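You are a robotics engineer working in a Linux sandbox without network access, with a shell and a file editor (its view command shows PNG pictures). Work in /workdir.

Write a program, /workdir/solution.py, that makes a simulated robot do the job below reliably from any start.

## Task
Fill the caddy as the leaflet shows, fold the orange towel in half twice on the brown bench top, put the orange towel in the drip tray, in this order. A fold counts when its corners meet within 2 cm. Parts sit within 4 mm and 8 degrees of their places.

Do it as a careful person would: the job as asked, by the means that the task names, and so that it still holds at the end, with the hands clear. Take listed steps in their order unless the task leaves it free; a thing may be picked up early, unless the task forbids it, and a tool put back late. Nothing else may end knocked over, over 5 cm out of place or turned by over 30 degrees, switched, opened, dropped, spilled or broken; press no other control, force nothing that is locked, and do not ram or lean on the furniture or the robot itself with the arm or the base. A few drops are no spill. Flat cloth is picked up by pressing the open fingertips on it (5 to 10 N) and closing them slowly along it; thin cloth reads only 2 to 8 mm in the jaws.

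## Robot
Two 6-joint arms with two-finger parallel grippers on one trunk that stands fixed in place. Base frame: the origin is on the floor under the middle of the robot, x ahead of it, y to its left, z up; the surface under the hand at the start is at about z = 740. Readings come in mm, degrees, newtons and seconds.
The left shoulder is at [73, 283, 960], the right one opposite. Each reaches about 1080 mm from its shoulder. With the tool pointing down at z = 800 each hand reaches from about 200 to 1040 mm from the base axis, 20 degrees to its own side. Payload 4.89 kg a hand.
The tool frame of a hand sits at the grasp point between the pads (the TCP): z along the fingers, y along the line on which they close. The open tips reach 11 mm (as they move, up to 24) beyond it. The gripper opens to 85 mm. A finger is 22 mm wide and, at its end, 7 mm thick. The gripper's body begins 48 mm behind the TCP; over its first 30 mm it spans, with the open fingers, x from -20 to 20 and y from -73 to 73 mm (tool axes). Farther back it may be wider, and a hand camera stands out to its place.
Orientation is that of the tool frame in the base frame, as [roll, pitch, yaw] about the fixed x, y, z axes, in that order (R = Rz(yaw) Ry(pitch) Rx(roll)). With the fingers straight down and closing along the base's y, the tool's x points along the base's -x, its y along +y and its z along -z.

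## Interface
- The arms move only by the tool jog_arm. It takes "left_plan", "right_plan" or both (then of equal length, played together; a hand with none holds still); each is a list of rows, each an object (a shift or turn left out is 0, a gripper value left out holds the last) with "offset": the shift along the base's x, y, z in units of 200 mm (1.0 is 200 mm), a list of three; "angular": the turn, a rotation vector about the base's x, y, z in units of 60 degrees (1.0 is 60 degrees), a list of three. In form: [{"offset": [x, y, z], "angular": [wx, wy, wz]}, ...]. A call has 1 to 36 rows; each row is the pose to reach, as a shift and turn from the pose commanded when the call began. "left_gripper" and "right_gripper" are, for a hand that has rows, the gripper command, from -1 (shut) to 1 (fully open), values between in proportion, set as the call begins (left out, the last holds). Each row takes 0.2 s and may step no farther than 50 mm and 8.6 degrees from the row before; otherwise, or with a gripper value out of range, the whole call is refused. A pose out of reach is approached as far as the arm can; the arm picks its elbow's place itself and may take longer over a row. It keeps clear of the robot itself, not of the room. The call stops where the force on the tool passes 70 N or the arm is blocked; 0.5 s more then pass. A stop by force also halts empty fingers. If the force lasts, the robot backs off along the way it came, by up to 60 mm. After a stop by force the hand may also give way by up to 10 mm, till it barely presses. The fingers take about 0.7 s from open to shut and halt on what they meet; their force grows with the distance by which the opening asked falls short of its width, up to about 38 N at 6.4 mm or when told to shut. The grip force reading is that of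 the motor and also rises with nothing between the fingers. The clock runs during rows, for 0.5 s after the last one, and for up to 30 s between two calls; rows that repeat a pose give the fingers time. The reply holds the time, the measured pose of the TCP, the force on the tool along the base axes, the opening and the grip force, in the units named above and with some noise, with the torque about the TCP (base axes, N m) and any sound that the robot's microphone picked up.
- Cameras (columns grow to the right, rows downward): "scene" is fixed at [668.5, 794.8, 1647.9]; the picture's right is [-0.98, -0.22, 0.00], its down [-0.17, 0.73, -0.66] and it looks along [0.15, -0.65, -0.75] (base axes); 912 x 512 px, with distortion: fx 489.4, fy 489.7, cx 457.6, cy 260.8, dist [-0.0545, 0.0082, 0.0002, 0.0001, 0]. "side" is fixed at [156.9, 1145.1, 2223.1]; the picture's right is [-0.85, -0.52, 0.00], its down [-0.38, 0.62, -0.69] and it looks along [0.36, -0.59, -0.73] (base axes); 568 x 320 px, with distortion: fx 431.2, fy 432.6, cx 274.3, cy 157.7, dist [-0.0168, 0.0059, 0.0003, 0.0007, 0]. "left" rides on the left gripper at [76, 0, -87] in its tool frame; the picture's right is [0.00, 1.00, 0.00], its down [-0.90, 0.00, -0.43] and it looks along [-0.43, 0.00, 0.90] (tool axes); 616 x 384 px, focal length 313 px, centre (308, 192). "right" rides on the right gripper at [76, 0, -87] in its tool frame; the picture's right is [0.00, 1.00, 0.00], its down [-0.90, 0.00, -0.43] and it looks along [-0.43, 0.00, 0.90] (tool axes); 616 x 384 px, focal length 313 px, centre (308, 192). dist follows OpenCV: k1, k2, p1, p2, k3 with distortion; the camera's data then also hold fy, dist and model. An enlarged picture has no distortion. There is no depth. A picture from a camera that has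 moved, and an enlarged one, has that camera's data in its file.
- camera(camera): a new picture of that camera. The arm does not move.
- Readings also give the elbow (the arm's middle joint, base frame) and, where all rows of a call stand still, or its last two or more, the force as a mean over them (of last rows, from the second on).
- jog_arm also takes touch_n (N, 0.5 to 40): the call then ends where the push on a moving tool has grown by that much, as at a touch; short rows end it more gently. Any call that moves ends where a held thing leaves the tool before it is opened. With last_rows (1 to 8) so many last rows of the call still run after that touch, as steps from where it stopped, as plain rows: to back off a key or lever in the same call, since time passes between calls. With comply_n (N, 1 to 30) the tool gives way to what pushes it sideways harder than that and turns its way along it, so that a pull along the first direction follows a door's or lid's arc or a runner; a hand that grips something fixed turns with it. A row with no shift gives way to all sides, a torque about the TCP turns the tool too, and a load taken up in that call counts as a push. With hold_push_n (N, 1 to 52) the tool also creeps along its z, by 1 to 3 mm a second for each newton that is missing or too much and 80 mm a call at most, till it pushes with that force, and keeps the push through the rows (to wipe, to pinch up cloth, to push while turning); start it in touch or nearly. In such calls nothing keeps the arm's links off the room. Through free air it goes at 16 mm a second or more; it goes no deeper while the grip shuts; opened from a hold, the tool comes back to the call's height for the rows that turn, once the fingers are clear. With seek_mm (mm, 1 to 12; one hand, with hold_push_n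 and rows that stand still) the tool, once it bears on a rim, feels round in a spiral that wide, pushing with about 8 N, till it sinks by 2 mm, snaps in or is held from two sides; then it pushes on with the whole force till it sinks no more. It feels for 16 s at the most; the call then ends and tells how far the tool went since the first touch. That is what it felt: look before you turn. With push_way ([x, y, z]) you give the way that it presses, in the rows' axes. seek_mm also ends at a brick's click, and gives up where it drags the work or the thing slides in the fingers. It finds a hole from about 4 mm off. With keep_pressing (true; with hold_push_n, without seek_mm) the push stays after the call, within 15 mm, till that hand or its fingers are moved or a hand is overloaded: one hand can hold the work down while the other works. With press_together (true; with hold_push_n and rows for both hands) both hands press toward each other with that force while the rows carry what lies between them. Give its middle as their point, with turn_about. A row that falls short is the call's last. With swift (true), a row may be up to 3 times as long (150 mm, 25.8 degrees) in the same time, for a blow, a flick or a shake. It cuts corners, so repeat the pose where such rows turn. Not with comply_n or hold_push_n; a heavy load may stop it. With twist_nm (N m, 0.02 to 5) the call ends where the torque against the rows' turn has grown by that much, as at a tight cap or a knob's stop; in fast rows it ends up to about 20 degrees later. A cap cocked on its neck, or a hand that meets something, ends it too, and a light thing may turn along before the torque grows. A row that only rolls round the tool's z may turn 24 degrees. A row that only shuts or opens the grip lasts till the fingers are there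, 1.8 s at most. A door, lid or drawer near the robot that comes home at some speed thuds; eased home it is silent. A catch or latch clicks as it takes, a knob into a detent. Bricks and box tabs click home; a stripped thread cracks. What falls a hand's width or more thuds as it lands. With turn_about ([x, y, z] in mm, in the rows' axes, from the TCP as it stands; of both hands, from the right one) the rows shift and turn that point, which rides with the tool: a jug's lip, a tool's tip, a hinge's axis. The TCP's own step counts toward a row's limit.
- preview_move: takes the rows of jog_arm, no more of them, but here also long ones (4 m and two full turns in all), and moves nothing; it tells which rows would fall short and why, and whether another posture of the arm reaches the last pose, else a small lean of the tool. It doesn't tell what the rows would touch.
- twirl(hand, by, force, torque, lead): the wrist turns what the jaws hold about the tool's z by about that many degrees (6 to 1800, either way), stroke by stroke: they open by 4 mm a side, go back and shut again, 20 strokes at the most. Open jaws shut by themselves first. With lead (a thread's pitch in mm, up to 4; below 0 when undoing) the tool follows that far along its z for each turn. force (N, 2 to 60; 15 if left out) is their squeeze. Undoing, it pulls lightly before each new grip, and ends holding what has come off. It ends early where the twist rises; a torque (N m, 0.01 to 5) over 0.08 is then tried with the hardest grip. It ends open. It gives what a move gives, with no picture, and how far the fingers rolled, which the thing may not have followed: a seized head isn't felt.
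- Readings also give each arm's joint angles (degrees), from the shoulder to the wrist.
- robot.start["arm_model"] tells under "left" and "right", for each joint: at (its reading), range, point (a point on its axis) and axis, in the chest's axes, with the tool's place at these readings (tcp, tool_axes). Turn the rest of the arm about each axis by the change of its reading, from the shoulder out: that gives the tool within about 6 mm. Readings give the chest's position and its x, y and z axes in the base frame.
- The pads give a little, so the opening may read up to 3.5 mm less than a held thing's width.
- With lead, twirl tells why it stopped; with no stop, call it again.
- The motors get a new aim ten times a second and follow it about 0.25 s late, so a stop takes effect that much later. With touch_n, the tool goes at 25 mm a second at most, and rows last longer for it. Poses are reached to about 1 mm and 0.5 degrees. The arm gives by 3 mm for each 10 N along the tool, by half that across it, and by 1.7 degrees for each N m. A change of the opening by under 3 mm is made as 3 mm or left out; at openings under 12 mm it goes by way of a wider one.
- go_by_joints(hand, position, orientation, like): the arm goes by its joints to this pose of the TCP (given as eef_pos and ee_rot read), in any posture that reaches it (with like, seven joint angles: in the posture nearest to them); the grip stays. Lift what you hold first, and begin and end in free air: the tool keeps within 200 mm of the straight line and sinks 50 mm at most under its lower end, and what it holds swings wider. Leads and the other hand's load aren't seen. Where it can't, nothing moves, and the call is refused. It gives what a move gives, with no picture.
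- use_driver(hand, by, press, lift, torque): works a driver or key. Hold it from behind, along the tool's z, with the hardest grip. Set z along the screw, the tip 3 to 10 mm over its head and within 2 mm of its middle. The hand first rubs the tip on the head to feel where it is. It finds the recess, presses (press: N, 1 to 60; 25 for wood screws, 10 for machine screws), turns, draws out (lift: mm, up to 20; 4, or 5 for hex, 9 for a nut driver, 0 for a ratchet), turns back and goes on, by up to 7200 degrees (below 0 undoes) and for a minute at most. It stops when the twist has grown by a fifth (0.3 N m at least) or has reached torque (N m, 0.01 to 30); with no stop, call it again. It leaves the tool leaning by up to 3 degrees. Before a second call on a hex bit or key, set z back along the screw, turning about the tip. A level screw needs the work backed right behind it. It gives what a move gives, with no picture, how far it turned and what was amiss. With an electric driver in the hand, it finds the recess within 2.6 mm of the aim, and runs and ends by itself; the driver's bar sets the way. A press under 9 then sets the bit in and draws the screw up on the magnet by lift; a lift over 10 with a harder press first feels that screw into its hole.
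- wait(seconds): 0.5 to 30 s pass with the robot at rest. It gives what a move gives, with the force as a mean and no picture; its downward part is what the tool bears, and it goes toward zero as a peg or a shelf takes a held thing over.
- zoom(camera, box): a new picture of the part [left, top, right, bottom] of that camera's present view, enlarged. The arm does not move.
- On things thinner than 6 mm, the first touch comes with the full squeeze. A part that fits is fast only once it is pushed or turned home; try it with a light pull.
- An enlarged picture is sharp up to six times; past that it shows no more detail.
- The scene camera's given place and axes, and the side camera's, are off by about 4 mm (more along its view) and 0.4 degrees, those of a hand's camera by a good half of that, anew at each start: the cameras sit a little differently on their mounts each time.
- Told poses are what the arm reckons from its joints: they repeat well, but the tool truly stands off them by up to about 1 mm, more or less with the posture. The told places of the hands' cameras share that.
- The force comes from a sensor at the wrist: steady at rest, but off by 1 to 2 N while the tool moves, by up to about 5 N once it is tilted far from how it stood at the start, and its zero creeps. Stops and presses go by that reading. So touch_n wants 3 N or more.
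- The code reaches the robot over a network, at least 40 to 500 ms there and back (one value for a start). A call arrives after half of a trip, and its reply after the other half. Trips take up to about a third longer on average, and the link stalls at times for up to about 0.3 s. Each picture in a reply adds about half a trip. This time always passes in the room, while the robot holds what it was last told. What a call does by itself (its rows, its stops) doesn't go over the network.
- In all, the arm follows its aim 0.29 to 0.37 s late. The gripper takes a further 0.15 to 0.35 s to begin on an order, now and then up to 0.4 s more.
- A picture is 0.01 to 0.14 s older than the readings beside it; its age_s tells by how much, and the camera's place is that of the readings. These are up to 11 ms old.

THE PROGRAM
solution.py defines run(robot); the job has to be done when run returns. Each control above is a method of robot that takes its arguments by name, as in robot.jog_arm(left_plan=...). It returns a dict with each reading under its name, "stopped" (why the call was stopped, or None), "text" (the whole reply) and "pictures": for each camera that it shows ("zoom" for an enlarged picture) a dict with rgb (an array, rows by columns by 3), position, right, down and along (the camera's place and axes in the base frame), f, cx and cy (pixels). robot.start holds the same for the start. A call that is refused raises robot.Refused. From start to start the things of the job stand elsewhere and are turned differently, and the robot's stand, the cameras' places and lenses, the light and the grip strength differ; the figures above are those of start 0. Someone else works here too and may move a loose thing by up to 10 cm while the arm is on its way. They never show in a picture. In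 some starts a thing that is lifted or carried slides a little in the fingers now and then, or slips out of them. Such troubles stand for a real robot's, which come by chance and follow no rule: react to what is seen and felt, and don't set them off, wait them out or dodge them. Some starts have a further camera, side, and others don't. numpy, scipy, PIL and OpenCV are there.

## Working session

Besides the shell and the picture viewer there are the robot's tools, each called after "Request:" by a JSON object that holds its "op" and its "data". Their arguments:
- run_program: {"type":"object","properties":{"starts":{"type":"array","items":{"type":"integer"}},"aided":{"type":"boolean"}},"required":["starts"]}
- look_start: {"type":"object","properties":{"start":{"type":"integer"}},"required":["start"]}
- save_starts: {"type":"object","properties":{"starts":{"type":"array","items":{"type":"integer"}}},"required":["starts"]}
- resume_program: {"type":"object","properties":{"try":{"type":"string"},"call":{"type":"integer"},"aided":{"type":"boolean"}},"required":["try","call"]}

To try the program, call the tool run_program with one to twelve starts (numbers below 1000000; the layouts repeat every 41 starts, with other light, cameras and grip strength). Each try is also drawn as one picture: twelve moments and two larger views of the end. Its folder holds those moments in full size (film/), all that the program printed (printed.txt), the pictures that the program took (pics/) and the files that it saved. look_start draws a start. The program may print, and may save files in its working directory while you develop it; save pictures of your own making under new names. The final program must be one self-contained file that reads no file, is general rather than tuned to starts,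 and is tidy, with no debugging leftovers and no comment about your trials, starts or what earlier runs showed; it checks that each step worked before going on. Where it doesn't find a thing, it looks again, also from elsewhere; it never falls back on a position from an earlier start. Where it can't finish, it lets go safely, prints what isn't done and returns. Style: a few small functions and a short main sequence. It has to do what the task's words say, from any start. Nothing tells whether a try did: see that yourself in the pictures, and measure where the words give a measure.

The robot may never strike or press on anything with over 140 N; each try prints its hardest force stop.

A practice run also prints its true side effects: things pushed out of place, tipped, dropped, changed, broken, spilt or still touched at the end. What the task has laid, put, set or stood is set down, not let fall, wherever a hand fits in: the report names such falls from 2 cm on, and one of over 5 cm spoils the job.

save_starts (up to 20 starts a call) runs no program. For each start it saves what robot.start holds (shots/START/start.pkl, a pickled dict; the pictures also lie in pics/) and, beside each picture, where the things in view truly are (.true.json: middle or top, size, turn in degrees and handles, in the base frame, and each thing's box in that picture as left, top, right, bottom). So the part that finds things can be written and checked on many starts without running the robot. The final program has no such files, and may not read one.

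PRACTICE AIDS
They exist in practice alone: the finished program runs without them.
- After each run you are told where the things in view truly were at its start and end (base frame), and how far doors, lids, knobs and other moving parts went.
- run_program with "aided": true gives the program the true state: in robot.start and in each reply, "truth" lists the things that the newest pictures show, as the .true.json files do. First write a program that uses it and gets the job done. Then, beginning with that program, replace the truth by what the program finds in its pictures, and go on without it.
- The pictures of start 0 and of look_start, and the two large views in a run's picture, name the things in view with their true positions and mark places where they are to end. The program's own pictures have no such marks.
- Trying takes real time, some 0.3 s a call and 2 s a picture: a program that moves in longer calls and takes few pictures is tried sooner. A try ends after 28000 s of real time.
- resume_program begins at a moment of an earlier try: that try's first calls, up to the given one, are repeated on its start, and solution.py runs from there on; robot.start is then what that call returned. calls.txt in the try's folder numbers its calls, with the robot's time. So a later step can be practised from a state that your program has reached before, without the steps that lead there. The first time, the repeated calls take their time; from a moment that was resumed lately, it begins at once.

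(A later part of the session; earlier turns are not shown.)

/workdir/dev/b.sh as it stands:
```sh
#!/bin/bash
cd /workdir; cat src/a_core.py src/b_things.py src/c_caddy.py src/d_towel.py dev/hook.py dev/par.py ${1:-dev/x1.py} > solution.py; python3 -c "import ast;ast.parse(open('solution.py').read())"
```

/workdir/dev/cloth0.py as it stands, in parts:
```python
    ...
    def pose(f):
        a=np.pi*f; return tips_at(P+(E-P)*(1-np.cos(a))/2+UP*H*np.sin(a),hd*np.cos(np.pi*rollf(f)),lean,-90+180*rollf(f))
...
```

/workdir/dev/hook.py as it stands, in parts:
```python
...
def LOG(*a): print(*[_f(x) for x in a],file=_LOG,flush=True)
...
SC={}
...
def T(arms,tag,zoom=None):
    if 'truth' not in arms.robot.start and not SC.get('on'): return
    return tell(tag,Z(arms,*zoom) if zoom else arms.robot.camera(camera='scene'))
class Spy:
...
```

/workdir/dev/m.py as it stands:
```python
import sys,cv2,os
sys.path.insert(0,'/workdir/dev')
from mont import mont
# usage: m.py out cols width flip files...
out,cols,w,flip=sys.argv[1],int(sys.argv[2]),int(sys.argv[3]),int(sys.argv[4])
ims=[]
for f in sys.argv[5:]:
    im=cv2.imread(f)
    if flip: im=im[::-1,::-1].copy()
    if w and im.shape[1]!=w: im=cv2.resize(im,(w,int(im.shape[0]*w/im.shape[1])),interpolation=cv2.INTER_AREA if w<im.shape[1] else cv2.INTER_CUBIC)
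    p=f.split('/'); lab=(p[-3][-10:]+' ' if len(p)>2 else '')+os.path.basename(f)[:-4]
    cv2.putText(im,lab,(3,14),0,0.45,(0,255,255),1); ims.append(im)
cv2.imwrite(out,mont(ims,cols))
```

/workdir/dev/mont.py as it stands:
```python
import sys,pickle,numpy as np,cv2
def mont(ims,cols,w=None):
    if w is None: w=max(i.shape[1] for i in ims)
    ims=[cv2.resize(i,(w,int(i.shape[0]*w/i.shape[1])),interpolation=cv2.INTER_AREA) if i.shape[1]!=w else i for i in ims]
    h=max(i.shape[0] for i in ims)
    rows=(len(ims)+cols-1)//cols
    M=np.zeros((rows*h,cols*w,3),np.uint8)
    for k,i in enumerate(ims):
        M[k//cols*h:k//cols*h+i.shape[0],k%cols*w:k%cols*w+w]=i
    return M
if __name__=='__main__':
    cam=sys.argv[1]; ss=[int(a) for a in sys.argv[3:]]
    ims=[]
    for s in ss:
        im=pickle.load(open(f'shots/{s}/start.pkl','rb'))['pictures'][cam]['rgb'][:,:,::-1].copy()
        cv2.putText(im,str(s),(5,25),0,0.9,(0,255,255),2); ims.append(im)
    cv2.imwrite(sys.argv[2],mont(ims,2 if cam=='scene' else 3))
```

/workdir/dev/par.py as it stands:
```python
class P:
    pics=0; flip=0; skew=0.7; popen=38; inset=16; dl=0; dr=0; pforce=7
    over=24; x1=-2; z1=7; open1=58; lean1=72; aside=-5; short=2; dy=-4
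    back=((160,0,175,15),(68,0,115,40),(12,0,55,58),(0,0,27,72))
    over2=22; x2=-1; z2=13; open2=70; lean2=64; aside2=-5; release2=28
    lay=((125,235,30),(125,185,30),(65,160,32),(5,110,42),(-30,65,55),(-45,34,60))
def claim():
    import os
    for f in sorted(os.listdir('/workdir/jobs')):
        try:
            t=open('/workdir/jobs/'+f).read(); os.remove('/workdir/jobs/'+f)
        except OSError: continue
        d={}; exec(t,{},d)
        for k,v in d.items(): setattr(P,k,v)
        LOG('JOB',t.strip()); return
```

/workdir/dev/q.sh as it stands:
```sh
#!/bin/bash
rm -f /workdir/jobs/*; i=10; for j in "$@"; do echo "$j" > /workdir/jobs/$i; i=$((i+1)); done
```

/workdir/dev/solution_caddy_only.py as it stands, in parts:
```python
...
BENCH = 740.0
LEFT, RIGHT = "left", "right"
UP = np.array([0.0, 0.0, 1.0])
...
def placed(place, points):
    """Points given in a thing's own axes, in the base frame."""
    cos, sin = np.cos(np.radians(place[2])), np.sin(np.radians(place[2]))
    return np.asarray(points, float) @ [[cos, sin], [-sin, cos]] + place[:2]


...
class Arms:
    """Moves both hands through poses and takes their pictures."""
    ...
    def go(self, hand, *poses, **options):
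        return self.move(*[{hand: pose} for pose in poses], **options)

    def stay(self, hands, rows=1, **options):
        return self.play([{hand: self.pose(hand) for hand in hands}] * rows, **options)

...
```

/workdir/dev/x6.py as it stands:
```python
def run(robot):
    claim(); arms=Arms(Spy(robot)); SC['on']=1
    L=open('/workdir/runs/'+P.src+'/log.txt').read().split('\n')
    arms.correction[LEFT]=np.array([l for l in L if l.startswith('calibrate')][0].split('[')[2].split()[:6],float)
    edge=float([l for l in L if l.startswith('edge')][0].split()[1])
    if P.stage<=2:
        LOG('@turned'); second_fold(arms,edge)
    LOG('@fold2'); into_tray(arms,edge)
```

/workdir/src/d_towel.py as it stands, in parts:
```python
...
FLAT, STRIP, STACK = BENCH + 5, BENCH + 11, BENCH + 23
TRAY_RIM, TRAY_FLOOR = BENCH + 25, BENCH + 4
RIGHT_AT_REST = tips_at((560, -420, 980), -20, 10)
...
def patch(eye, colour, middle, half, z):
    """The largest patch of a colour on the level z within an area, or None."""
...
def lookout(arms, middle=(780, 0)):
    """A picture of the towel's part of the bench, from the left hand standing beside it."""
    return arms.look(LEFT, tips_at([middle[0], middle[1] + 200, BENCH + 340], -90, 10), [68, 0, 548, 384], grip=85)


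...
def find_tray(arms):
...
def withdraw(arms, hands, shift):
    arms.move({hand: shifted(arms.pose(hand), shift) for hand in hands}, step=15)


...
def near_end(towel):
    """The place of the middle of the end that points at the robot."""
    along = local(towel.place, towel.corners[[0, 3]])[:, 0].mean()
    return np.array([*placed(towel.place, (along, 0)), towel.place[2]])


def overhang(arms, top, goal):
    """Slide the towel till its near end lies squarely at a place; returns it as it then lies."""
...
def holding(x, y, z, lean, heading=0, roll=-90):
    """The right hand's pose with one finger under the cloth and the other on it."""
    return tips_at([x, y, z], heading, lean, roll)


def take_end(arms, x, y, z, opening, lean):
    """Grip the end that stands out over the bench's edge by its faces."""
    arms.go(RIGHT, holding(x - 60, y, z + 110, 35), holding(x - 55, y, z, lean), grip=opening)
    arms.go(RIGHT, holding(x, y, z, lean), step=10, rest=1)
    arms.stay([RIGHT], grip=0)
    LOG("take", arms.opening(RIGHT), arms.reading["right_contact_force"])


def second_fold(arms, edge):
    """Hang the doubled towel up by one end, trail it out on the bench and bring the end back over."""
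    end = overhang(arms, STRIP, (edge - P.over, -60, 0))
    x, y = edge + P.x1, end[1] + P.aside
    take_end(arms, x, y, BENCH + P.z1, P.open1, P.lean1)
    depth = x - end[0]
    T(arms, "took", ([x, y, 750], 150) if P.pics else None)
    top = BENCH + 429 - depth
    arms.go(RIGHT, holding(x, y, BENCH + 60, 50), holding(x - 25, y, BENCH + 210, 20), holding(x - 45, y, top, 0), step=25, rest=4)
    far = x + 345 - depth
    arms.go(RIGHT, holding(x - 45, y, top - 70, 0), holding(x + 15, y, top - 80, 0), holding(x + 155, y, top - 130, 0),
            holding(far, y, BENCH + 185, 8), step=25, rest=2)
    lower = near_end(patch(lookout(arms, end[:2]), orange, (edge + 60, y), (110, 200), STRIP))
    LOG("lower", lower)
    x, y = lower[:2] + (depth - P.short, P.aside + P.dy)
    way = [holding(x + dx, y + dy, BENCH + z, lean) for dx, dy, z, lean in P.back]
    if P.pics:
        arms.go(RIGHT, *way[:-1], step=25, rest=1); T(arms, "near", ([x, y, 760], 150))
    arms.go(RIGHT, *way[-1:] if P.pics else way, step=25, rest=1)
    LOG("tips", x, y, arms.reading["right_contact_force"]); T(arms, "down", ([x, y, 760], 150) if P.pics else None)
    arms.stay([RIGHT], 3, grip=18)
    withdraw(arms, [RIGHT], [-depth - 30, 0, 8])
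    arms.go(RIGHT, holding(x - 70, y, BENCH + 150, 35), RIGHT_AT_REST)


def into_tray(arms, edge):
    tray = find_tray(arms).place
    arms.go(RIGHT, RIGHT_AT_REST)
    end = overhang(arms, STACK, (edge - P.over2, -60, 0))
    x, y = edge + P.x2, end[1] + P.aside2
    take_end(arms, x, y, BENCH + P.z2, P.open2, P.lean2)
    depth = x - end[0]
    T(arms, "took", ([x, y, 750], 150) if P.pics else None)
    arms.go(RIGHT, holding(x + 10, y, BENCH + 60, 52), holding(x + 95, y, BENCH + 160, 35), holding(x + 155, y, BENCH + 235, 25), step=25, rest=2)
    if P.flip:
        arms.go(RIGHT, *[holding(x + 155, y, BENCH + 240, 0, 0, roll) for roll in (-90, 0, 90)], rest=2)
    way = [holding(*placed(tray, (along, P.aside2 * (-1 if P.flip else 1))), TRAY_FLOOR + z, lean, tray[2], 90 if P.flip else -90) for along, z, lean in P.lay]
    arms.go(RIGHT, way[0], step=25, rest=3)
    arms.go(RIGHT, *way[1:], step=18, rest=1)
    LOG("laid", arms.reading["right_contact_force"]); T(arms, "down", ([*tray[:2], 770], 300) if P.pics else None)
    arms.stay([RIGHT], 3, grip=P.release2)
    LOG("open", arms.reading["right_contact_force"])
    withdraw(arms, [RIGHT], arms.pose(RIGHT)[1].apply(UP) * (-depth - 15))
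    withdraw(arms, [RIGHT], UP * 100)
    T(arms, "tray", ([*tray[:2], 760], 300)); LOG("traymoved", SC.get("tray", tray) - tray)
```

View /workdir/v/a.png

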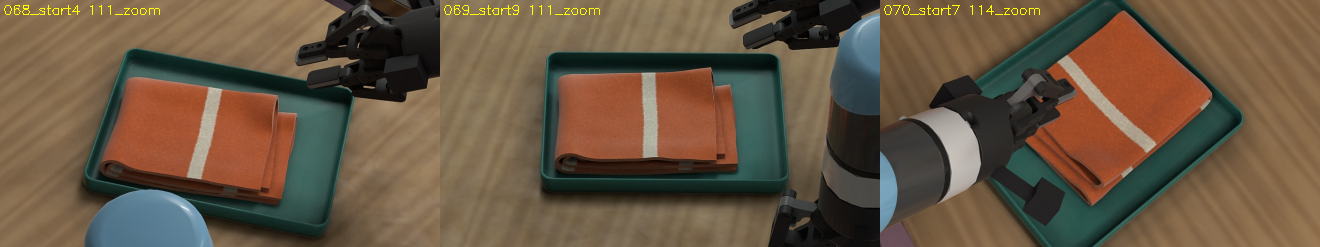

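```bash
cd /workdir; python3 - <<'E'
s=open('src/d_towel.py').read()
s=s.replace('''    if P.flip:
        arms.go(RIGHT, *[holding(x + 155, y, BENCH + 240, 0, 0, roll) for roll in (-90, 0, 90)], rest=2)
    way = [holding(*placed(tray, (along, P.aside2 * (-1 if P.flip else 1))), TRAY_FLOOR + z, lean, tray[2], 90 if P.flip else -90) for along, z, lean in P.lay]
''','''    way = [holding(*placed(tray, (along, P.aside2)), TRAY_FLOOR + z, lean, tray[2]) for along, z, lean in P.lay]
''')
a=s.index('    far = x + 345 - depth'); b=s.index('def into_tray')
s=s[:a]+'''    roll = 90 if P.flip else -90
    if P.flip:
        arms.go(RIGHT, *[holding(x - 45, y, top + 15, 0, 0, roll) for roll in (-90, 0, 90)], rest=8)

    def held(x, y, z, lean):
        return holding(x, y, z, lean, 0, roll)

    far = x + 345 - depth
    arms.go(RIGHT, held(x - 45, y, top - 70, 0), held(x + 15, y, top - 80, 0), held(x + 155, y, top - 130, 0),
            held(far, y, BENCH + 185, 8), step=25, rest=2)
    lower = near_end(patch(lookout(arms, end[:2]), orange, (edge + 60, y), (110, 200), STRIP))
    LOG("lower", lower)
    x, y = lower[:2] + (depth - P.short, (P.aside + P.dy) * -np.sign(roll))
    way = [held(x + dx, y + dy, BENCH + z, lean) for dx, dy, z, lean in P.back]
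    if P.pics:
        arms.go(RIGHT, *way[:-1], step=25, rest=1); T(arms, "near", ([x, y, 760], 150))
    arms.go(RIGHT, *way[-1:] if P.pics else way, step=25, rest=1)
    LOG("tips", x, y, arms.reading["right_contact_force"]); T(arms, "down", ([x, y, 760], 150) if P.pics else None)
    arms.stay([RIGHT], 3, grip=18)
    withdraw(arms, [RIGHT], [-depth - 30, 0, 8])
    arms.go(RIGHT, held(x - 70, y, BENCH + 150, 35), RIGHT_AT_REST)


'''+s[b:]
open('src/d_towel.py','w').write(s)
E
dev/b.sh dev/x6.py; F="stage=2;flip=1;aside2=0"; dev/q.sh "src='067_start4';$F" "src='067_start9';$F"  "src='067_start7';$F"
```

```text
(no output)
```

Request:
{"op": "resume_program", "data": {"try": "067_start4", "call": 45, "aided": true}}

```text
start 4: the program ran to its end; ended at 190 s after 42 calls; force stops 0; side effects: none; picture: runs/071_start4/film.png
truly, at the start (base frame, mm): mains filter middle [936.0, 238.0, 767.0], turned -91.0 degrees; grease tub middle [864.0, 482.0, 759.0], turned -101.0 degrees; blanking cap middle [866.0, 253.0, 750.0], turned -61.0 degrees; door catch middle [966.0, 295.0, 754.0], turned -83.0 degrees; sealed bearing middle [841.0, 338.0, 747.0], turned -80.0 degrees; thermostat middle [924.0, 496.0, 755.0], turned -91.0 degrees; tape reel middle [945.0, 386.0, 748.0], turned -63.0 degrees; motor brush middle [873.0, 420.0, 754.0], turned -85.0 degrees; orange towel middle [805.0, -15.0, 744.0], its own corners [[671.0, -225.0, 743.0], [944.0, -225.0, 743.0], [953.0, 192.0, 743.0], [657.0, 194.0, 744.0]], 99% lying open; brown bench top top [960.0, 0.0, 740.0], turned -90.0 degrees; drip top [890.0, -401.0, 744.0], turned -64.0 degrees; spares caddy middle [710.0, 370.0, 748.0], turned -90.0 degrees
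truly, at the end (base frame, mm): mains filter middle [936.0, 238.0, 767.0], turned -91.0 degrees; grease tub middle [864.0, 482.0, 759.0], turned -101.0 degrees; blanking cap middle [866.0, 253.0, 750.0], turned -61.0 degrees; door catch middle [966.0, 295.0, 754.0], turned -83.0 degrees; sealed bearing middle [841.0, 338.0, 747.0], turned -80.0 degrees; thermostat middle [924.0, 496.0, 755.0], turned -91.0 degrees; tape reel middle [945.0, 386.0, 748.0], turned -63.0 degrees; motor brush middle [873.0, 420.0, 754.0], turned -85.0 degrees; orange towel middle [913.0, -388.0, 757.0], its own corners [[786.0, -397.0, 752.0], [789.0, -372.0, 747.0], [803.0, -365.0, 760.0], [800.0, -368.0, 754.0]], 27% lying open; brown bench top top [960.0, 0.0, 740.0], turned -90.0 degrees; drip top [890.0, -401.0, 744.0], turned -64.0 degrees; drip tray middle [890.0, -401.0, 752.0], turned -64.0 degrees; spares caddy middle [710.0, 370.0, 748.0], turned -90.0 degrees
```

Request:
{"op": "resume_program", "data": {"try": "067_start9", "call": 45, "aided": true}}

```text
start 9: the program ran to its end; ended at 187 s after 42 calls; force stops 0; side effects: none; picture: runs/072_start9/film.png
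truly, at the start (base frame, mm): mains filter middle [967.0, 231.0, 767.0], turned -54.0 degrees; grease tub middle [878.0, 500.0, 759.0], turned -78.0 degrees; blanking cap middle [834.0, 274.0, 750.0], turned -89.0 degrees; door catch middle [921.0, 302.0, 754.0], turned -110.0 degrees; sealed bearing middle [857.0, 334.0, 747.0], turned -85.0 degrees; thermostat middle [954.0, 514.0, 755.0], turned -97.0 degrees; tape reel middle [948.0, 384.0, 748.0], turned -107.0 degrees; motor brush middle [835.0, 410.0, 754.0], turned -71.0 degrees; orange towel middle [805.0, -15.0, 744.0], its own corners [[671.0, -225.0, 743.0], [944.0, -225.0, 743.0], [953.0, 192.0, 743.0], [657.0, 194.0, 744.0]], 99% lying open; brown bench top top [960.0, 0.0, 740.0], turned -90.0 degrees; drip top [820.0, -398.0, 744.0], turned -79.0 degrees; spares caddy middle [710.0, 370.0, 748.0], turned -90.0 degrees
truly, at the end (base frame, mm): mains filter middle [967.0, 231.0, 767.0], turned -54.0 degrees; grease tub middle [878.0, 500.0, 759.0], turned -78.0 degrees; blanking cap middle [834.0, 274.0, 750.0], turned -89.0 degrees; door catch middle [921.0, 302.0, 754.0], turned -110.0 degrees; sealed bearing middle [857.0, 334.0, 747.0], turned -85.0 degrees; thermostat middle [954.0, 514.0, 755.0], turned -97.0 degrees; tape reel middle [948.0, 384.0, 748.0], turned -107.0 degrees; motor brush middle [835.0, 410.0, 754.0], turned -71.0 degrees; orange towel middle [844.0, -396.0, 756.0], its own corners [[727.0, -365.0, 753.0], [732.0, -351.0, 747.0], [740.0, -341.0, 760.0], [728.0, -349.0, 756.0]], 27% lying open; brown bench top top [960.0, 0.0, 740.0], turned -90.0 degrees; drip top [820.0, -398.0, 744.0], turned -79.0 degrees; drip tray middle [820.0, -398.0, 752.0], turned -79.0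 degrees; spares caddy middle [710.0, 370.0, 748.0], turned -90.0 degrees
```

Request:
{"op": "resume_program", "data": {"try": "067_start7", "call": 45, "aided": true}}

```text
start 7: the program ran to its end; ended at 201 s after 42 calls; force stops 0; side effects: none; picture: runs/073_start7/film.png
truly, at the start (base frame, mm): mains filter middle [905.0, 233.0, 767.0], turned -71.0 degrees; grease tub middle [854.0, 529.0, 759.0], turned -89.0 degrees; blanking cap middle [845.0, 227.0, 750.0], turned -70.0 degrees; door catch middle [953.0, 292.0, 754.0], turned -86.0 degrees; sealed bearing middle [847.0, 354.0, 747.0], turned -82.0 degrees; thermostat middle [998.0, 525.0, 755.0], turned -108.0 degrees; tape reel middle [930.0, 427.0, 748.0], turned -77.0 degrees; motor brush middle [854.0, 428.0, 754.0], turned -88.0 degrees; orange towel middle [805.0, -15.0, 744.0], its own corners [[671.0, -225.0, 743.0], [944.0, -225.0, 743.0], [953.0, 192.0, 743.0], [657.0, 194.0, 744.0]], 99% lying open; brown bench top top [960.0, 0.0, 740.0], turned -90.0 degrees; drip top [836.0, -435.0, 744.0], turned -82.0 degrees; spares caddy middle [710.0, 370.0, 748.0], turned -90.0 degrees
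truly, at the end (base frame, mm): mains filter middle [905.0, 233.0, 767.0], turned -71.0 degrees; grease tub middle [854.0, 529.0, 759.0], turned -89.0 degrees; blanking cap middle [845.0, 227.0, 750.0], turned -70.0 degrees; door catch middle [953.0, 292.0, 754.0], turned -86.0 degrees; sealed bearing middle [847.0, 354.0, 747.0], turned -82.0 degrees; thermostat middle [998.0, 525.0, 755.0], turned -108.0 degrees; tape reel middle [930.0, 427.0, 748.0], turned -77.0 degrees; motor brush middle [854.0, 428.0, 754.0], turned -88.0 degrees; orange towel middle [862.0, -435.0, 757.0], its own corners [[740.0, -402.0, 753.0], [749.0, -381.0, 747.0], [764.0, -379.0, 761.0], [761.0, -381.0, 755.0]], 27% lying open; brown bench top top [960.0, 0.0, 740.0], turned -90.0 degrees; drip top [836.0, -435.0, 744.0], turned -82.0 degrees; drip tray middle [836.0, -435.0, 752.0], turned -82.0 degrees; spares caddy middle [710.0, 370.0, 748.0], turned -90.0 degrees
```

```bash
cd /workdir; python3 dev/ts.py 071 072 073 | paste - - | cut -c1-220;  python3 dev/m.py v/a.png 3 440 0 $(for d in runs/07[1-3]*; do ls $d/pics/*zoom.png | tail -1; done)
```

```text
071_start4 src='067_start4';stage=2;flip=1;aside2=0 	   e560,-52,-1.8 t5.6 low 10,20 | F2 10,20 10,19 11,17 (22) e607,-42,-3.1 e565,-57,-0.63 t9.5 | TR 14,21 29,21 25,20 (36) top778
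072_start9 src='067_start9';stage=2;flip=1;aside2=0 	   e564,-50,-2.2 t5.4 low 4,8 | F2 4,8 3,15 0,12 (15) e613,-17.2,-4.7 e566,-59,0.38 t9.9 | TR 7,13 17,21 4,16 (27) top778
073_start7 src='067_start7';stage=2;flip=1;aside2=0 	   e563,-54,-1.3 t5.3 low 8,17 | F2 8,17 7,15 7,14 (19) e610,-39,-3.3 e566,-60,0.00 t8.7 | TR 12,20 27,20 24,18 (33) top778
```

View /workdir/v/a.png

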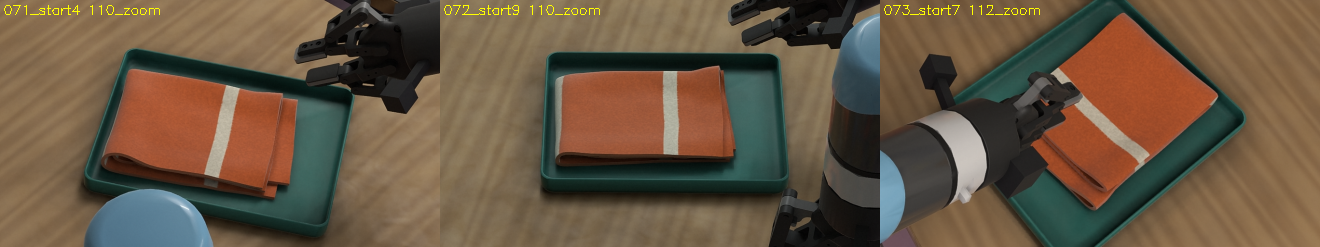

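```bash
cd /workdir; cat > dev/x7.py <<'E'
def run(robot):
    claim(); arms=Arms(Spy(robot)); SC['on']=1
    L=open('/workdir/runs/'+P.src+'/log.txt').read().split('\n')
    arms.correction[LEFT]=np.array([l for l in L if l.startswith('calibrate')][0].split('[')[2].split()[:6],float)
    edge=float([l for l in L if l.startswith('edge')][0].split()[1])
    tray = find_tray(arms).place
    arms.go(RIGHT, RIGHT_AT_REST)
    end = overhang(arms, STACK, (edge - P.over2, -60, 0))
    x, y = edge + P.x2, end[1] + P.aside2
    T(arms,'before',([x+80,y-60,755],150))
    take_end(arms, x, y, BENCH + P.z2, P.open2, P.lean2)
    depth = x - end[0]
    arms.go(RIGHT, holding(x + 10, y, BENCH + 60, 52), holding(x + 95, y, BENCH + 160, 35), holding(x + 155, y, BENCH + 235, 25), step=25, rest=2)
    way = [holding(*placed(tray, (along, P.aside2)), TRAY_FLOOR + z, lean, tray[2]) for along, z, lean in P.lay]
    arms.go(RIGHT, way[0], step=25, rest=3)
    T(arms,'hang',([*placed(tray,(140,-60)),870],230))
    arms.go(RIGHT, *way[1:4], step=18, rest=1)
    S=([*placed(tray,(30,-70)),775],150)
    T(arms,'mid',S)
    arms.go(RIGHT, *way[4:], step=18, rest=1)
    T(arms, "down", S)
    arms.stay([RIGHT], 3, grip=P.release2)
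    T(arms, "open", S)
    withdraw(arms, [RIGHT], arms.pose(RIGHT)[1].apply(UP) * (-depth - 15))
    withdraw(arms, [RIGHT], UP * 100)
    T(arms, "tray", S)
E
dev/b.sh dev/x7.py; dev/q.sh "src='067_start7';lean2=72;aside2=-15"
```

```text
(no output)
```

Request:
{"op": "resume_program", "data": {"try": "067_start7", "call": 60, "aided": true}}

```text
start 7: the program ran to its end; ended at 193 s after 30 calls; force stops 0; side effects: none; picture: runs/074_start7/film.png
truly, at the start (base frame, mm): mains filter middle [905.0, 233.0, 767.0], turned -71.0 degrees; grease tub middle [854.0, 529.0, 759.0], turned -89.0 degrees; blanking cap middle [845.0, 227.0, 750.0], turned -70.0 degrees; door catch middle [953.0, 292.0, 754.0], turned -86.0 degrees; sealed bearing middle [847.0, 354.0, 747.0], turned -82.0 degrees; thermostat middle [998.0, 525.0, 755.0], turned -108.0 degrees; tape reel middle [930.0, 427.0, 748.0], turned -77.0 degrees; motor brush middle [854.0, 428.0, 754.0], turned -88.0 degrees; orange towel middle [805.0, -15.0, 744.0], its own corners [[671.0, -225.0, 743.0], [944.0, -225.0, 743.0], [953.0, 192.0, 743.0], [657.0, 194.0, 744.0]], 99% lying open; brown bench top top [960.0, 0.0, 740.0], turned -90.0 degrees; drip top [836.0, -435.0, 744.0], turned -82.0 degrees; spares caddy middle [710.0, 370.0, 748.0], turned -90.0 degrees
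truly, at the end (base frame, mm): mains filter middle [905.0, 233.0, 767.0], turned -71.0 degrees; grease tub middle [854.0, 529.0, 759.0], turned -89.0 degrees; blanking cap middle [845.0, 227.0, 750.0], turned -70.0 degrees; door catch middle [953.0, 292.0, 754.0], turned -86.0 degrees; sealed bearing middle [847.0, 354.0, 747.0], turned -82.0 degrees; thermostat middle [998.0, 525.0, 755.0], turned -108.0 degrees; tape reel middle [930.0, 427.0, 748.0], turned -77.0 degrees; motor brush middle [854.0, 428.0, 754.0], turned -88.0 degrees; orange towel middle [867.0, -444.0, 756.0], its own corners [[775.0, -526.0, 747.0], [770.0, -522.0, 752.0], [774.0, -521.0, 759.0], [789.0, -526.0, 766.0]], 27% lying open; brown bench top top [960.0, 0.0, 740.0], turned -90.0 degrees; drip top [836.0, -435.0, 744.0], turned -82.0 degrees; drip tray middle [836.0, -435.0, 752.0], turned -82.0 degrees; spares caddy middle [710.0, 370.0, 748.0], turned -90.0 degrees
```

```bash
cd /workdir; grep 'TRUE [a-z]' runs/074*/log.txt; python3 dev/m.py v/a.png 2 700 0 $(ls runs/074*/pics/*zoom.png | tail -6)
```

```text
   TRUE before [[570 -139 741] [568 -135 746] [565 -132 752] [575 -139 760]] top 767 spread 12.2
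   TRUE hang [[949 -502 984] [955 -499 990] [967 -495 1002] [978 -499 1000]] top 1002 spread 29
   TRUE mid [[825 -516 852] [835 -515 861] [843 -512 875] [853 -516 873]] top 875 spread 28
   TRUE down [[781 -524 769] [785 -522 781] [786 -521 791] [796 -525 793]] top 793 spread 15.0
   TRUE open [[776 -524 757] [774 -520 766] [778 -521 773] [790 -525 771]] top 792 spread 16.8
   TRUE tray [[775 -526 747] [770 -522 752] [774 -521 759] [789 -526 766]] top 786 spread 19.4
```

View /workdir/v/a.png

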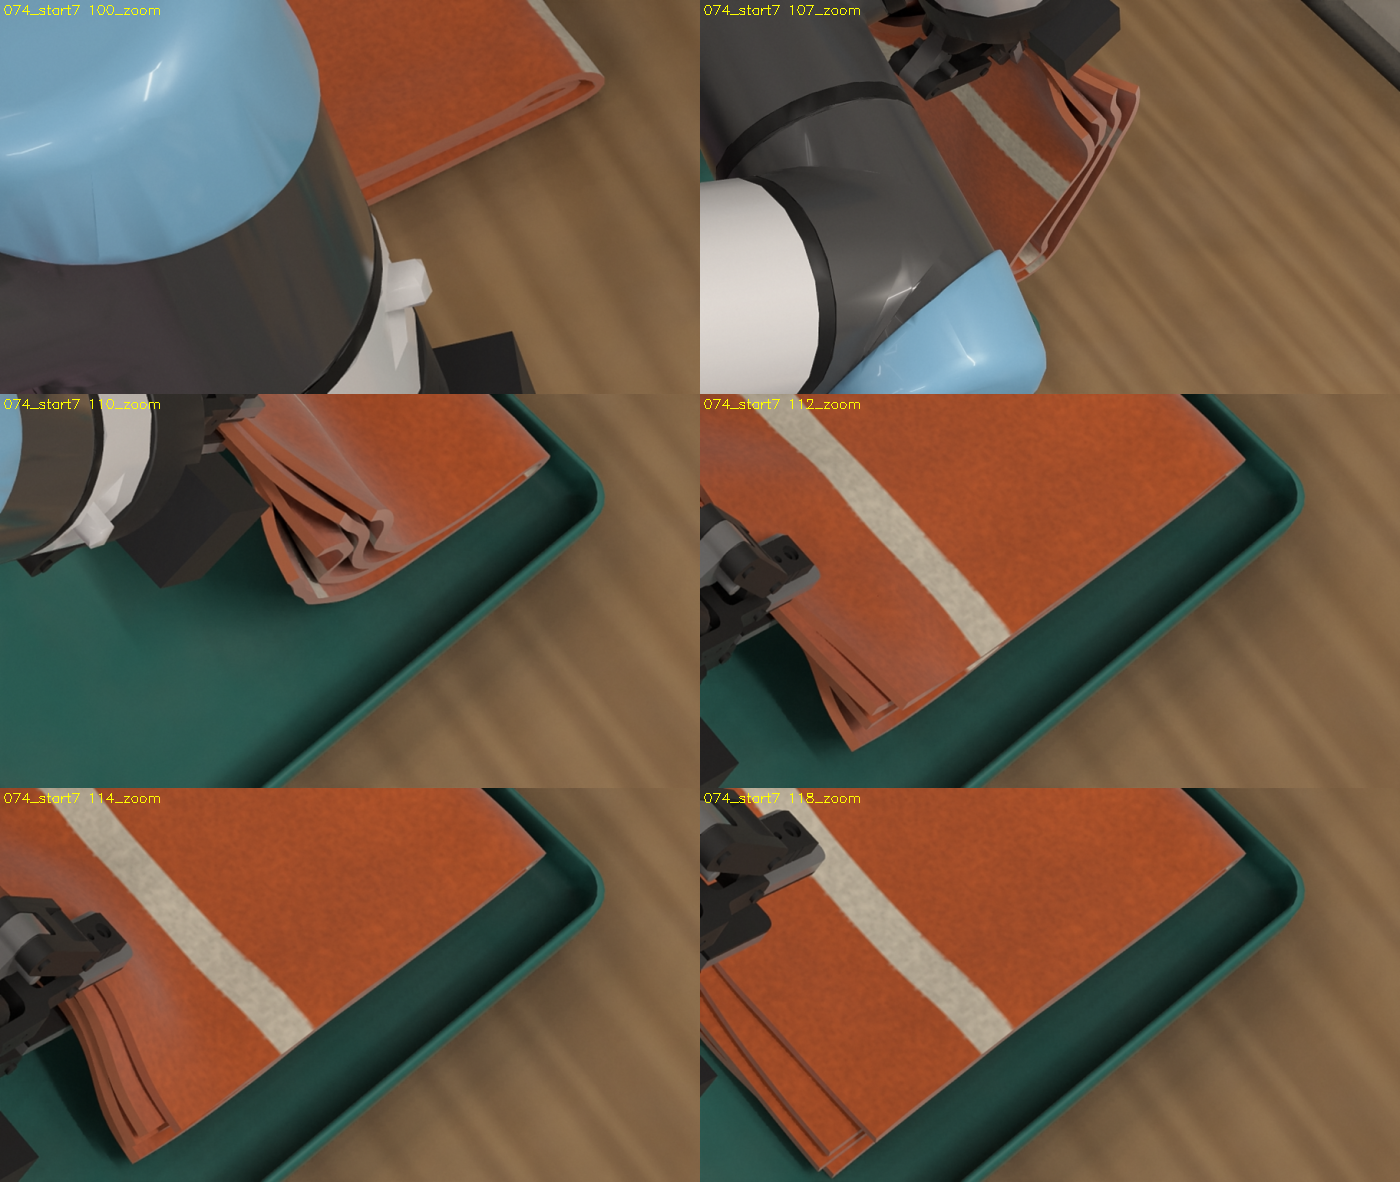

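```bash
cd /workdir; python3 - <<'E'
s=open('src/d_towel.py').read()
s=s.replace("arms.go(RIGHT, holding(x + 10, y, BENCH + 60, 52), holding(x + 95, y, BENCH + 160, 35), holding(x + 155, y, BENCH + 235, 25), step=25, rest=2)",
 "arms.go(RIGHT, *[holding(x + dx, y, BENCH + z, lean) for dx, z, lean in P.lift], step=P.cstep, rest=2)")
s=s.replace("arms.go(RIGHT, way[0], step=25, rest=3)","arms.go(RIGHT, way[0], step=P.cstep, rest=3)")
open('src/d_towel.py','w').write(s)
s=open('dev/par.py').read()
s=s.replace("pics=0;","pics=0; cstep=25; lift=((10,60,52),(95,160,35),(155,235,25));").replace("lean2=64; aside2=-5","lean2=72; aside2=-15")
open('dev/par.py','w').write(s)
E
dev/b.sh dev/x6.py; V="lift=((15,60,42),(95,160,15),(155,235,0));lay=((125,235,0),(125,185,0),(65,160,15),(5,110,35),(-30,65,55),(-45,34,60))"
a="stage=3;src='067_start4'"; b="stage=3;src='067_start9'"; c="stage=3;src='067_start7'"
dev/q.sh "$a;$V" "$b;$V" "$c;$V" "$a;lean2=62;$V" "$b;lean2=62;$V" "$c;lean2=62;$V"
```

```text
(no output)
```

Request:
{"op": "resume_program", "data": {"try": "067_start4", "call": 60, "aided": true}}

```text
start 4: the program ran to its end; ended at 173 s after 26 calls; force stops 0; side effects: none; picture: runs/075_start4/film.png
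truly, at the start (base frame, mm): mains filter middle [936.0, 238.0, 767.0], turned -91.0 degrees; grease tub middle [864.0, 482.0, 759.0], turned -101.0 degrees; blanking cap middle [866.0, 253.0, 750.0], turned -61.0 degrees; door catch middle [966.0, 295.0, 754.0], turned -83.0 degrees; sealed bearing middle [841.0, 338.0, 747.0], turned -80.0 degrees; thermostat middle [924.0, 496.0, 755.0], turned -91.0 degrees; tape reel middle [945.0, 386.0, 748.0], turned -63.0 degrees; motor brush middle [873.0, 420.0, 754.0], turned -85.0 degrees; orange towel middle [805.0, -15.0, 744.0], its own corners [[671.0, -225.0, 743.0], [944.0, -225.0, 743.0], [953.0, 192.0, 743.0], [657.0, 194.0, 744.0]], 99% lying open; brown bench top top [960.0, 0.0, 740.0], turned -90.0 degrees; drip top [890.0, -401.0, 744.0], turned -64.0 degrees; spares caddy middle [710.0, 370.0, 748.0], turned -90.0 degrees
truly, at the end (base frame, mm): mains filter middle [936.0, 238.0, 767.0], turned -91.0 degrees; grease tub middle [864.0, 482.0, 759.0], turned -101.0 degrees; blanking cap middle [866.0, 253.0, 750.0], turned -61.0 degrees; door catch middle [966.0, 295.0, 754.0], turned -83.0 degrees; sealed bearing middle [841.0, 338.0, 747.0], turned -80.0 degrees; thermostat middle [924.0, 496.0, 755.0], turned -91.0 degrees; tape reel middle [945.0, 386.0, 748.0], turned -63.0 degrees; motor brush middle [873.0, 420.0, 754.0], turned -85.0 degrees; orange towel middle [933.0, -283.0, 771.0], its own corners [[880.0, -375.0, 747.0], [896.0, -379.0, 758.0], [933.0, -339.0, 808.0], [1059.0, -326.0, 743.0]], 24% lying open; brown bench top top [960.0, 0.0, 740.0], turned -90.0 degrees; drip top [890.0, -401.0, 744.0], turned -64.0 degrees; drip tray middle [890.0, -401.0, 752.0], turned -64.0 degrees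; spares caddy middle [710.0, 370.0, 748.0], turned -90.0 degrees
```

Request:
{"op": "resume_program", "data": {"try": "067_start9", "call": 60, "aided": true}}

```text
start 9: the program ran to its end; ended at 178 s after 26 calls; force stops 0; side effects: none; picture: runs/076_start9/film.png
truly, at the start (base frame, mm): mains filter middle [967.0, 231.0, 767.0], turned -54.0 degrees; grease tub middle [878.0, 500.0, 759.0], turned -78.0 degrees; blanking cap middle [834.0, 274.0, 750.0], turned -89.0 degrees; door catch middle [921.0, 302.0, 754.0], turned -110.0 degrees; sealed bearing middle [857.0, 334.0, 747.0], turned -85.0 degrees; thermostat middle [954.0, 514.0, 755.0], turned -97.0 degrees; tape reel middle [948.0, 384.0, 748.0], turned -107.0 degrees; motor brush middle [835.0, 410.0, 754.0], turned -71.0 degrees; orange towel middle [805.0, -15.0, 744.0], its own corners [[671.0, -225.0, 743.0], [944.0, -225.0, 743.0], [953.0, 192.0, 743.0], [657.0, 194.0, 744.0]], 99% lying open; brown bench top top [960.0, 0.0, 740.0], turned -90.0 degrees; drip top [820.0, -398.0, 744.0], turned -79.0 degrees; spares caddy middle [710.0, 370.0, 748.0], turned -90.0 degrees
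truly, at the end (base frame, mm): mains filter middle [967.0, 231.0, 767.0], turned -54.0 degrees; grease tub middle [878.0, 500.0, 759.0], turned -78.0 degrees; blanking cap middle [834.0, 274.0, 750.0], turned -89.0 degrees; door catch middle [921.0, 302.0, 754.0], turned -110.0 degrees; sealed bearing middle [857.0, 334.0, 747.0], turned -85.0 degrees; thermostat middle [954.0, 514.0, 755.0], turned -97.0 degrees; tape reel middle [948.0, 384.0, 748.0], turned -107.0 degrees; motor brush middle [835.0, 410.0, 754.0], turned -71.0 degrees; orange towel middle [845.0, -401.0, 758.0], its own corners [[747.0, -487.0, 747.0], [768.0, -480.0, 753.0], [772.0, -482.0, 758.0], [778.0, -485.0, 766.0]], 27% lying open; brown bench top top [960.0, 0.0, 740.0], turned -90.0 degrees; drip top [820.0, -398.0, 744.0], turned -79.0 degrees; drip tray middle [820.0, -398.0, 752.0], turned -79.0 degrees; spares caddy middle [710.0, 370.0, 748.0], turned -90.0 degrees
```

Request:
{"op": "resume_program", "data": {"try": "067_start7", "call": 60, "aided": true}}

```text
start 7: the program ran to its end; ended at 186 s after 26 calls; force stops 0; side effects: none; picture: runs/077_start7/film.png
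truly, at the start (base frame, mm): mains filter middle [905.0, 233.0, 767.0], turned -71.0 degrees; grease tub middle [854.0, 529.0, 759.0], turned -89.0 degrees; blanking cap middle [845.0, 227.0, 750.0], turned -70.0 degrees; door catch middle [953.0, 292.0, 754.0], turned -86.0 degrees; sealed bearing middle [847.0, 354.0, 747.0], turned -82.0 degrees; thermostat middle [998.0, 525.0, 755.0], turned -108.0 degrees; tape reel middle [930.0, 427.0, 748.0], turned -77.0 degrees; motor brush middle [854.0, 428.0, 754.0], turned -88.0 degrees; orange towel middle [805.0, -15.0, 744.0], its own corners [[671.0, -225.0, 743.0], [944.0, -225.0, 743.0], [953.0, 192.0, 743.0], [657.0, 194.0, 744.0]], 99% lying open; brown bench top top [960.0, 0.0, 740.0], turned -90.0 degrees; drip top [836.0, -435.0, 744.0], turned -82.0 degrees; spares caddy middle [710.0, 370.0, 748.0], turned -90.0 degrees
truly, at the end (base frame, mm): mains filter middle [905.0, 233.0, 767.0], turned -71.0 degrees; grease tub middle [854.0, 529.0, 759.0], turned -89.0 degrees; blanking cap middle [845.0, 227.0, 750.0], turned -70.0 degrees; door catch middle [953.0, 292.0, 754.0], turned -86.0 degrees; sealed bearing middle [847.0, 354.0, 747.0], turned -82.0 degrees; thermostat middle [998.0, 525.0, 755.0], turned -108.0 degrees; tape reel middle [930.0, 427.0, 748.0], turned -77.0 degrees; motor brush middle [854.0, 428.0, 754.0], turned -88.0 degrees; orange towel middle [941.0, -415.0, 761.0], its own corners [[855.0, -506.0, 747.0], [848.0, -502.0, 752.0], [1084.0, -468.0, 743.0], [1022.0, -477.0, 743.0]], 30% lying open; brown bench top top [960.0, 0.0, 740.0], turned -90.0 degrees; drip top [836.0, -435.0, 744.0], turned -82.0 degrees; drip tray middle [836.0, -435.0, 752.0], turned -82.0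 degrees; spares caddy middle [710.0, 370.0, 748.0], turned -90.0 degrees
```

Request:
{"op": "resume_program", "data": {"try": "067_start4", "call": 60, "aided": true}}

```text
start 4: the program ran to its end; ended at 173 s after 26 calls; force stops 0; side effects: none; picture: runs/078_start4/film.png
truly, at the start (base frame, mm): mains filter middle [936.0, 238.0, 767.0], turned -91.0 degrees; grease tub middle [864.0, 482.0, 759.0], turned -101.0 degrees; blanking cap middle [866.0, 253.0, 750.0], turned -61.0 degrees; door catch middle [966.0, 295.0, 754.0], turned -83.0 degrees; sealed bearing middle [841.0, 338.0, 747.0], turned -80.0 degrees; thermostat middle [924.0, 496.0, 755.0], turned -91.0 degrees; tape reel middle [945.0, 386.0, 748.0], turned -63.0 degrees; motor brush middle [873.0, 420.0, 754.0], turned -85.0 degrees; orange towel middle [805.0, -15.0, 744.0], its own corners [[671.0, -225.0, 743.0], [944.0, -225.0, 743.0], [953.0, 192.0, 743.0], [657.0, 194.0, 744.0]], 99% lying open; brown bench top top [960.0, 0.0, 740.0], turned -90.0 degrees; drip top [890.0, -401.0, 744.0], turned -64.0 degrees; spares caddy middle [710.0, 370.0, 748.0], turned -90.0 degrees
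truly, at the end (base frame, mm): mains filter middle [936.0, 238.0, 767.0], turned -91.0 degrees; grease tub middle [864.0, 482.0, 759.0], turned -101.0 degrees; blanking cap middle [866.0, 253.0, 750.0], turned -61.0 degrees; door catch middle [966.0, 295.0, 754.0], turned -83.0 degrees; sealed bearing middle [841.0, 338.0, 747.0], turned -80.0 degrees; thermostat middle [924.0, 496.0, 755.0], turned -91.0 degrees; tape reel middle [945.0, 386.0, 748.0], turned -63.0 degrees; motor brush middle [873.0, 420.0, 754.0], turned -85.0 degrees; orange towel middle [937.0, -288.0, 773.0], its own corners [[873.0, -390.0, 747.0], [964.0, -357.0, 781.0], [980.0, -357.0, 787.0], [1058.0, -323.0, 743.0]], 24% lying open; brown bench top top [960.0, 0.0, 740.0], turned -90.0 degrees; drip top [890.0, -401.0, 744.0], turned -64.0 degrees; drip tray middle [890.0, -401.0, 752.0], turned -64.0 degrees; spares caddy middle [710.0, 370.0, 748.0], turned -90.0 degrees
```

Request:
{"op": "resume_program", "data": {"try": "067_start9", "call": 60, "aided": true}}

```text
start 9: the program ran to its end; ended at 178 s after 26 calls; force stops 0; side effects: none; picture: runs/079_start9/film.png
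truly, at the start (base frame, mm): mains filter middle [967.0, 231.0, 767.0], turned -54.0 degrees; grease tub middle [878.0, 500.0, 759.0], turned -78.0 degrees; blanking cap middle [834.0, 274.0, 750.0], turned -89.0 degrees; door catch middle [921.0, 302.0, 754.0], turned -110.0 degrees; sealed bearing middle [857.0, 334.0, 747.0], turned -85.0 degrees; thermostat middle [954.0, 514.0, 755.0], turned -97.0 degrees; tape reel middle [948.0, 384.0, 748.0], turned -107.0 degrees; motor brush middle [835.0, 410.0, 754.0], turned -71.0 degrees; orange towel middle [805.0, -15.0, 744.0], its own corners [[671.0, -225.0, 743.0], [944.0, -225.0, 743.0], [953.0, 192.0, 743.0], [657.0, 194.0, 744.0]], 99% lying open; brown bench top top [960.0, 0.0, 740.0], turned -90.0 degrees; drip top [820.0, -398.0, 744.0], turned -79.0 degrees; spares caddy middle [710.0, 370.0, 748.0], turned -90.0 degrees
truly, at the end (base frame, mm): mains filter middle [967.0, 231.0, 767.0], turned -54.0 degrees; grease tub middle [878.0, 500.0, 759.0], turned -78.0 degrees; blanking cap middle [834.0, 274.0, 750.0], turned -89.0 degrees; door catch middle [921.0, 302.0, 754.0], turned -110.0 degrees; sealed bearing middle [857.0, 334.0, 747.0], turned -85.0 degrees; thermostat middle [954.0, 514.0, 755.0], turned -97.0 degrees; tape reel middle [948.0, 384.0, 748.0], turned -107.0 degrees; motor brush middle [835.0, 410.0, 754.0], turned -71.0 degrees; orange towel middle [848.0, -401.0, 758.0], its own corners [[754.0, -489.0, 747.0], [771.0, -481.0, 753.0], [774.0, -483.0, 759.0], [780.0, -486.0, 767.0]], 27% lying open; brown bench top top [960.0, 0.0, 740.0], turned -90.0 degrees; drip top [820.0, -398.0, 744.0], turned -79.0 degrees; drip tray middle [820.0, -398.0, 752.0], turned -79.0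 degrees; spares caddy middle [710.0, 370.0, 748.0], turned -90.0 degrees
```

Request:
{"op": "resume_program", "data": {"try": "067_start7", "call": 60, "aided": true}}

```text
start 7: the program ran to its end; ended at 185 s after 26 calls; force stops 0; side effects: none; picture: runs/080_start7/film.png
truly, at the start (base frame, mm): mains filter middle [905.0, 233.0, 767.0], turned -71.0 degrees; grease tub middle [854.0, 529.0, 759.0], turned -89.0 degrees; blanking cap middle [845.0, 227.0, 750.0], turned -70.0 degrees; door catch middle [953.0, 292.0, 754.0], turned -86.0 degrees; sealed bearing middle [847.0, 354.0, 747.0], turned -82.0 degrees; thermostat middle [998.0, 525.0, 755.0], turned -108.0 degrees; tape reel middle [930.0, 427.0, 748.0], turned -77.0 degrees; motor brush middle [854.0, 428.0, 754.0], turned -88.0 degrees; orange towel middle [805.0, -15.0, 744.0], its own corners [[671.0, -225.0, 743.0], [944.0, -225.0, 743.0], [953.0, 192.0, 743.0], [657.0, 194.0, 744.0]], 99% lying open; brown bench top top [960.0, 0.0, 740.0], turned -90.0 degrees; drip top [836.0, -435.0, 744.0], turned -82.0 degrees; spares caddy middle [710.0, 370.0, 748.0], turned -90.0 degrees
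truly, at the end (base frame, mm): mains filter middle [905.0, 233.0, 767.0], turned -71.0 degrees; grease tub middle [854.0, 529.0, 759.0], turned -89.0 degrees; blanking cap middle [845.0, 227.0, 750.0], turned -70.0 degrees; door catch middle [953.0, 292.0, 754.0], turned -86.0 degrees; sealed bearing middle [847.0, 354.0, 747.0], turned -82.0 degrees; thermostat middle [998.0, 525.0, 755.0], turned -108.0 degrees; tape reel middle [930.0, 427.0, 748.0], turned -77.0 degrees; motor brush middle [854.0, 428.0, 754.0], turned -88.0 degrees; orange towel middle [940.0, -415.0, 762.0], its own corners [[855.0, -500.0, 747.0], [847.0, -496.0, 751.0], [1071.0, -475.0, 743.0], [1013.0, -478.0, 743.0]], 29% lying open; brown bench top top [960.0, 0.0, 740.0], turned -90.0 degrees; drip top [836.0, -435.0, 744.0], turned -82.0 degrees; drip tray middle [836.0, -435.0, 752.0], turned -82.0 degrees; spares caddy middle [710.0, 370.0, 748.0], turned -90.0 degrees
```

```bash
cd /workdir; python3 dev/ts.py 075 076 077 078 079 080 | grep F2 | cut -c1-220
```

```text
   | F2 -1,6 -4,7 4,1 (10) e606,-62,0.00 e563,-62,0.69 t10.1 {# 168 right hand out of reach, approached as far as the arm can: row 12 (row 12: joint 3 a} {# 169 right hand out of reach, approached as far as the arm can: 
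   | F2 -3,10 -4,8 2,2 (10) e611,-62,0.90 e566,-61,0.37 t10.5 {# 168 right hand out of reach, approached as far as the arm can: row 15 (row 15: joint 3 a} | TR 22,3 25,0 31,-4 (31) top779
   | F2 -1,3 -4,6 6,0 (12) e614,-60,0.65 e567,-61,0.68 t8.7 {# 179 right hand out of reach, approached as far as the arm can: row 17 (row 17: joint 3 a} {# 181 right hand out of reach, approached as far as the arm can: r
   | F2 -1,6 -4,7 4,1 (10) e606,-62,0.00 e565,-60,0.00 t10.1 {# 168 right hand out of reach, approached as far as the arm can: row 12 (row 12: joint 3 a} {# 168 right hand out of reach, approached as far as the arm can: 
   | F2 -3,10 -4,8 2,2 (10) e612,-66,1.8 e567,-58,0.00 t9.9 {# 168 right hand out of reach, approached as far as the arm can: row 16 (row 16: joint 3 a} | TR 18,5 21,2 26,-2 (26) top780
   | F2 -1,3 -4,6 6,0 (12) e614,-60,0.69 e566,-60,0.00 t8.7 {# 179 right hand out of reach, approached as far as the arm can: row 17 (row 17: joint 3 a} {# 180 right hand out of reach, approached as far as the arm can: r
```

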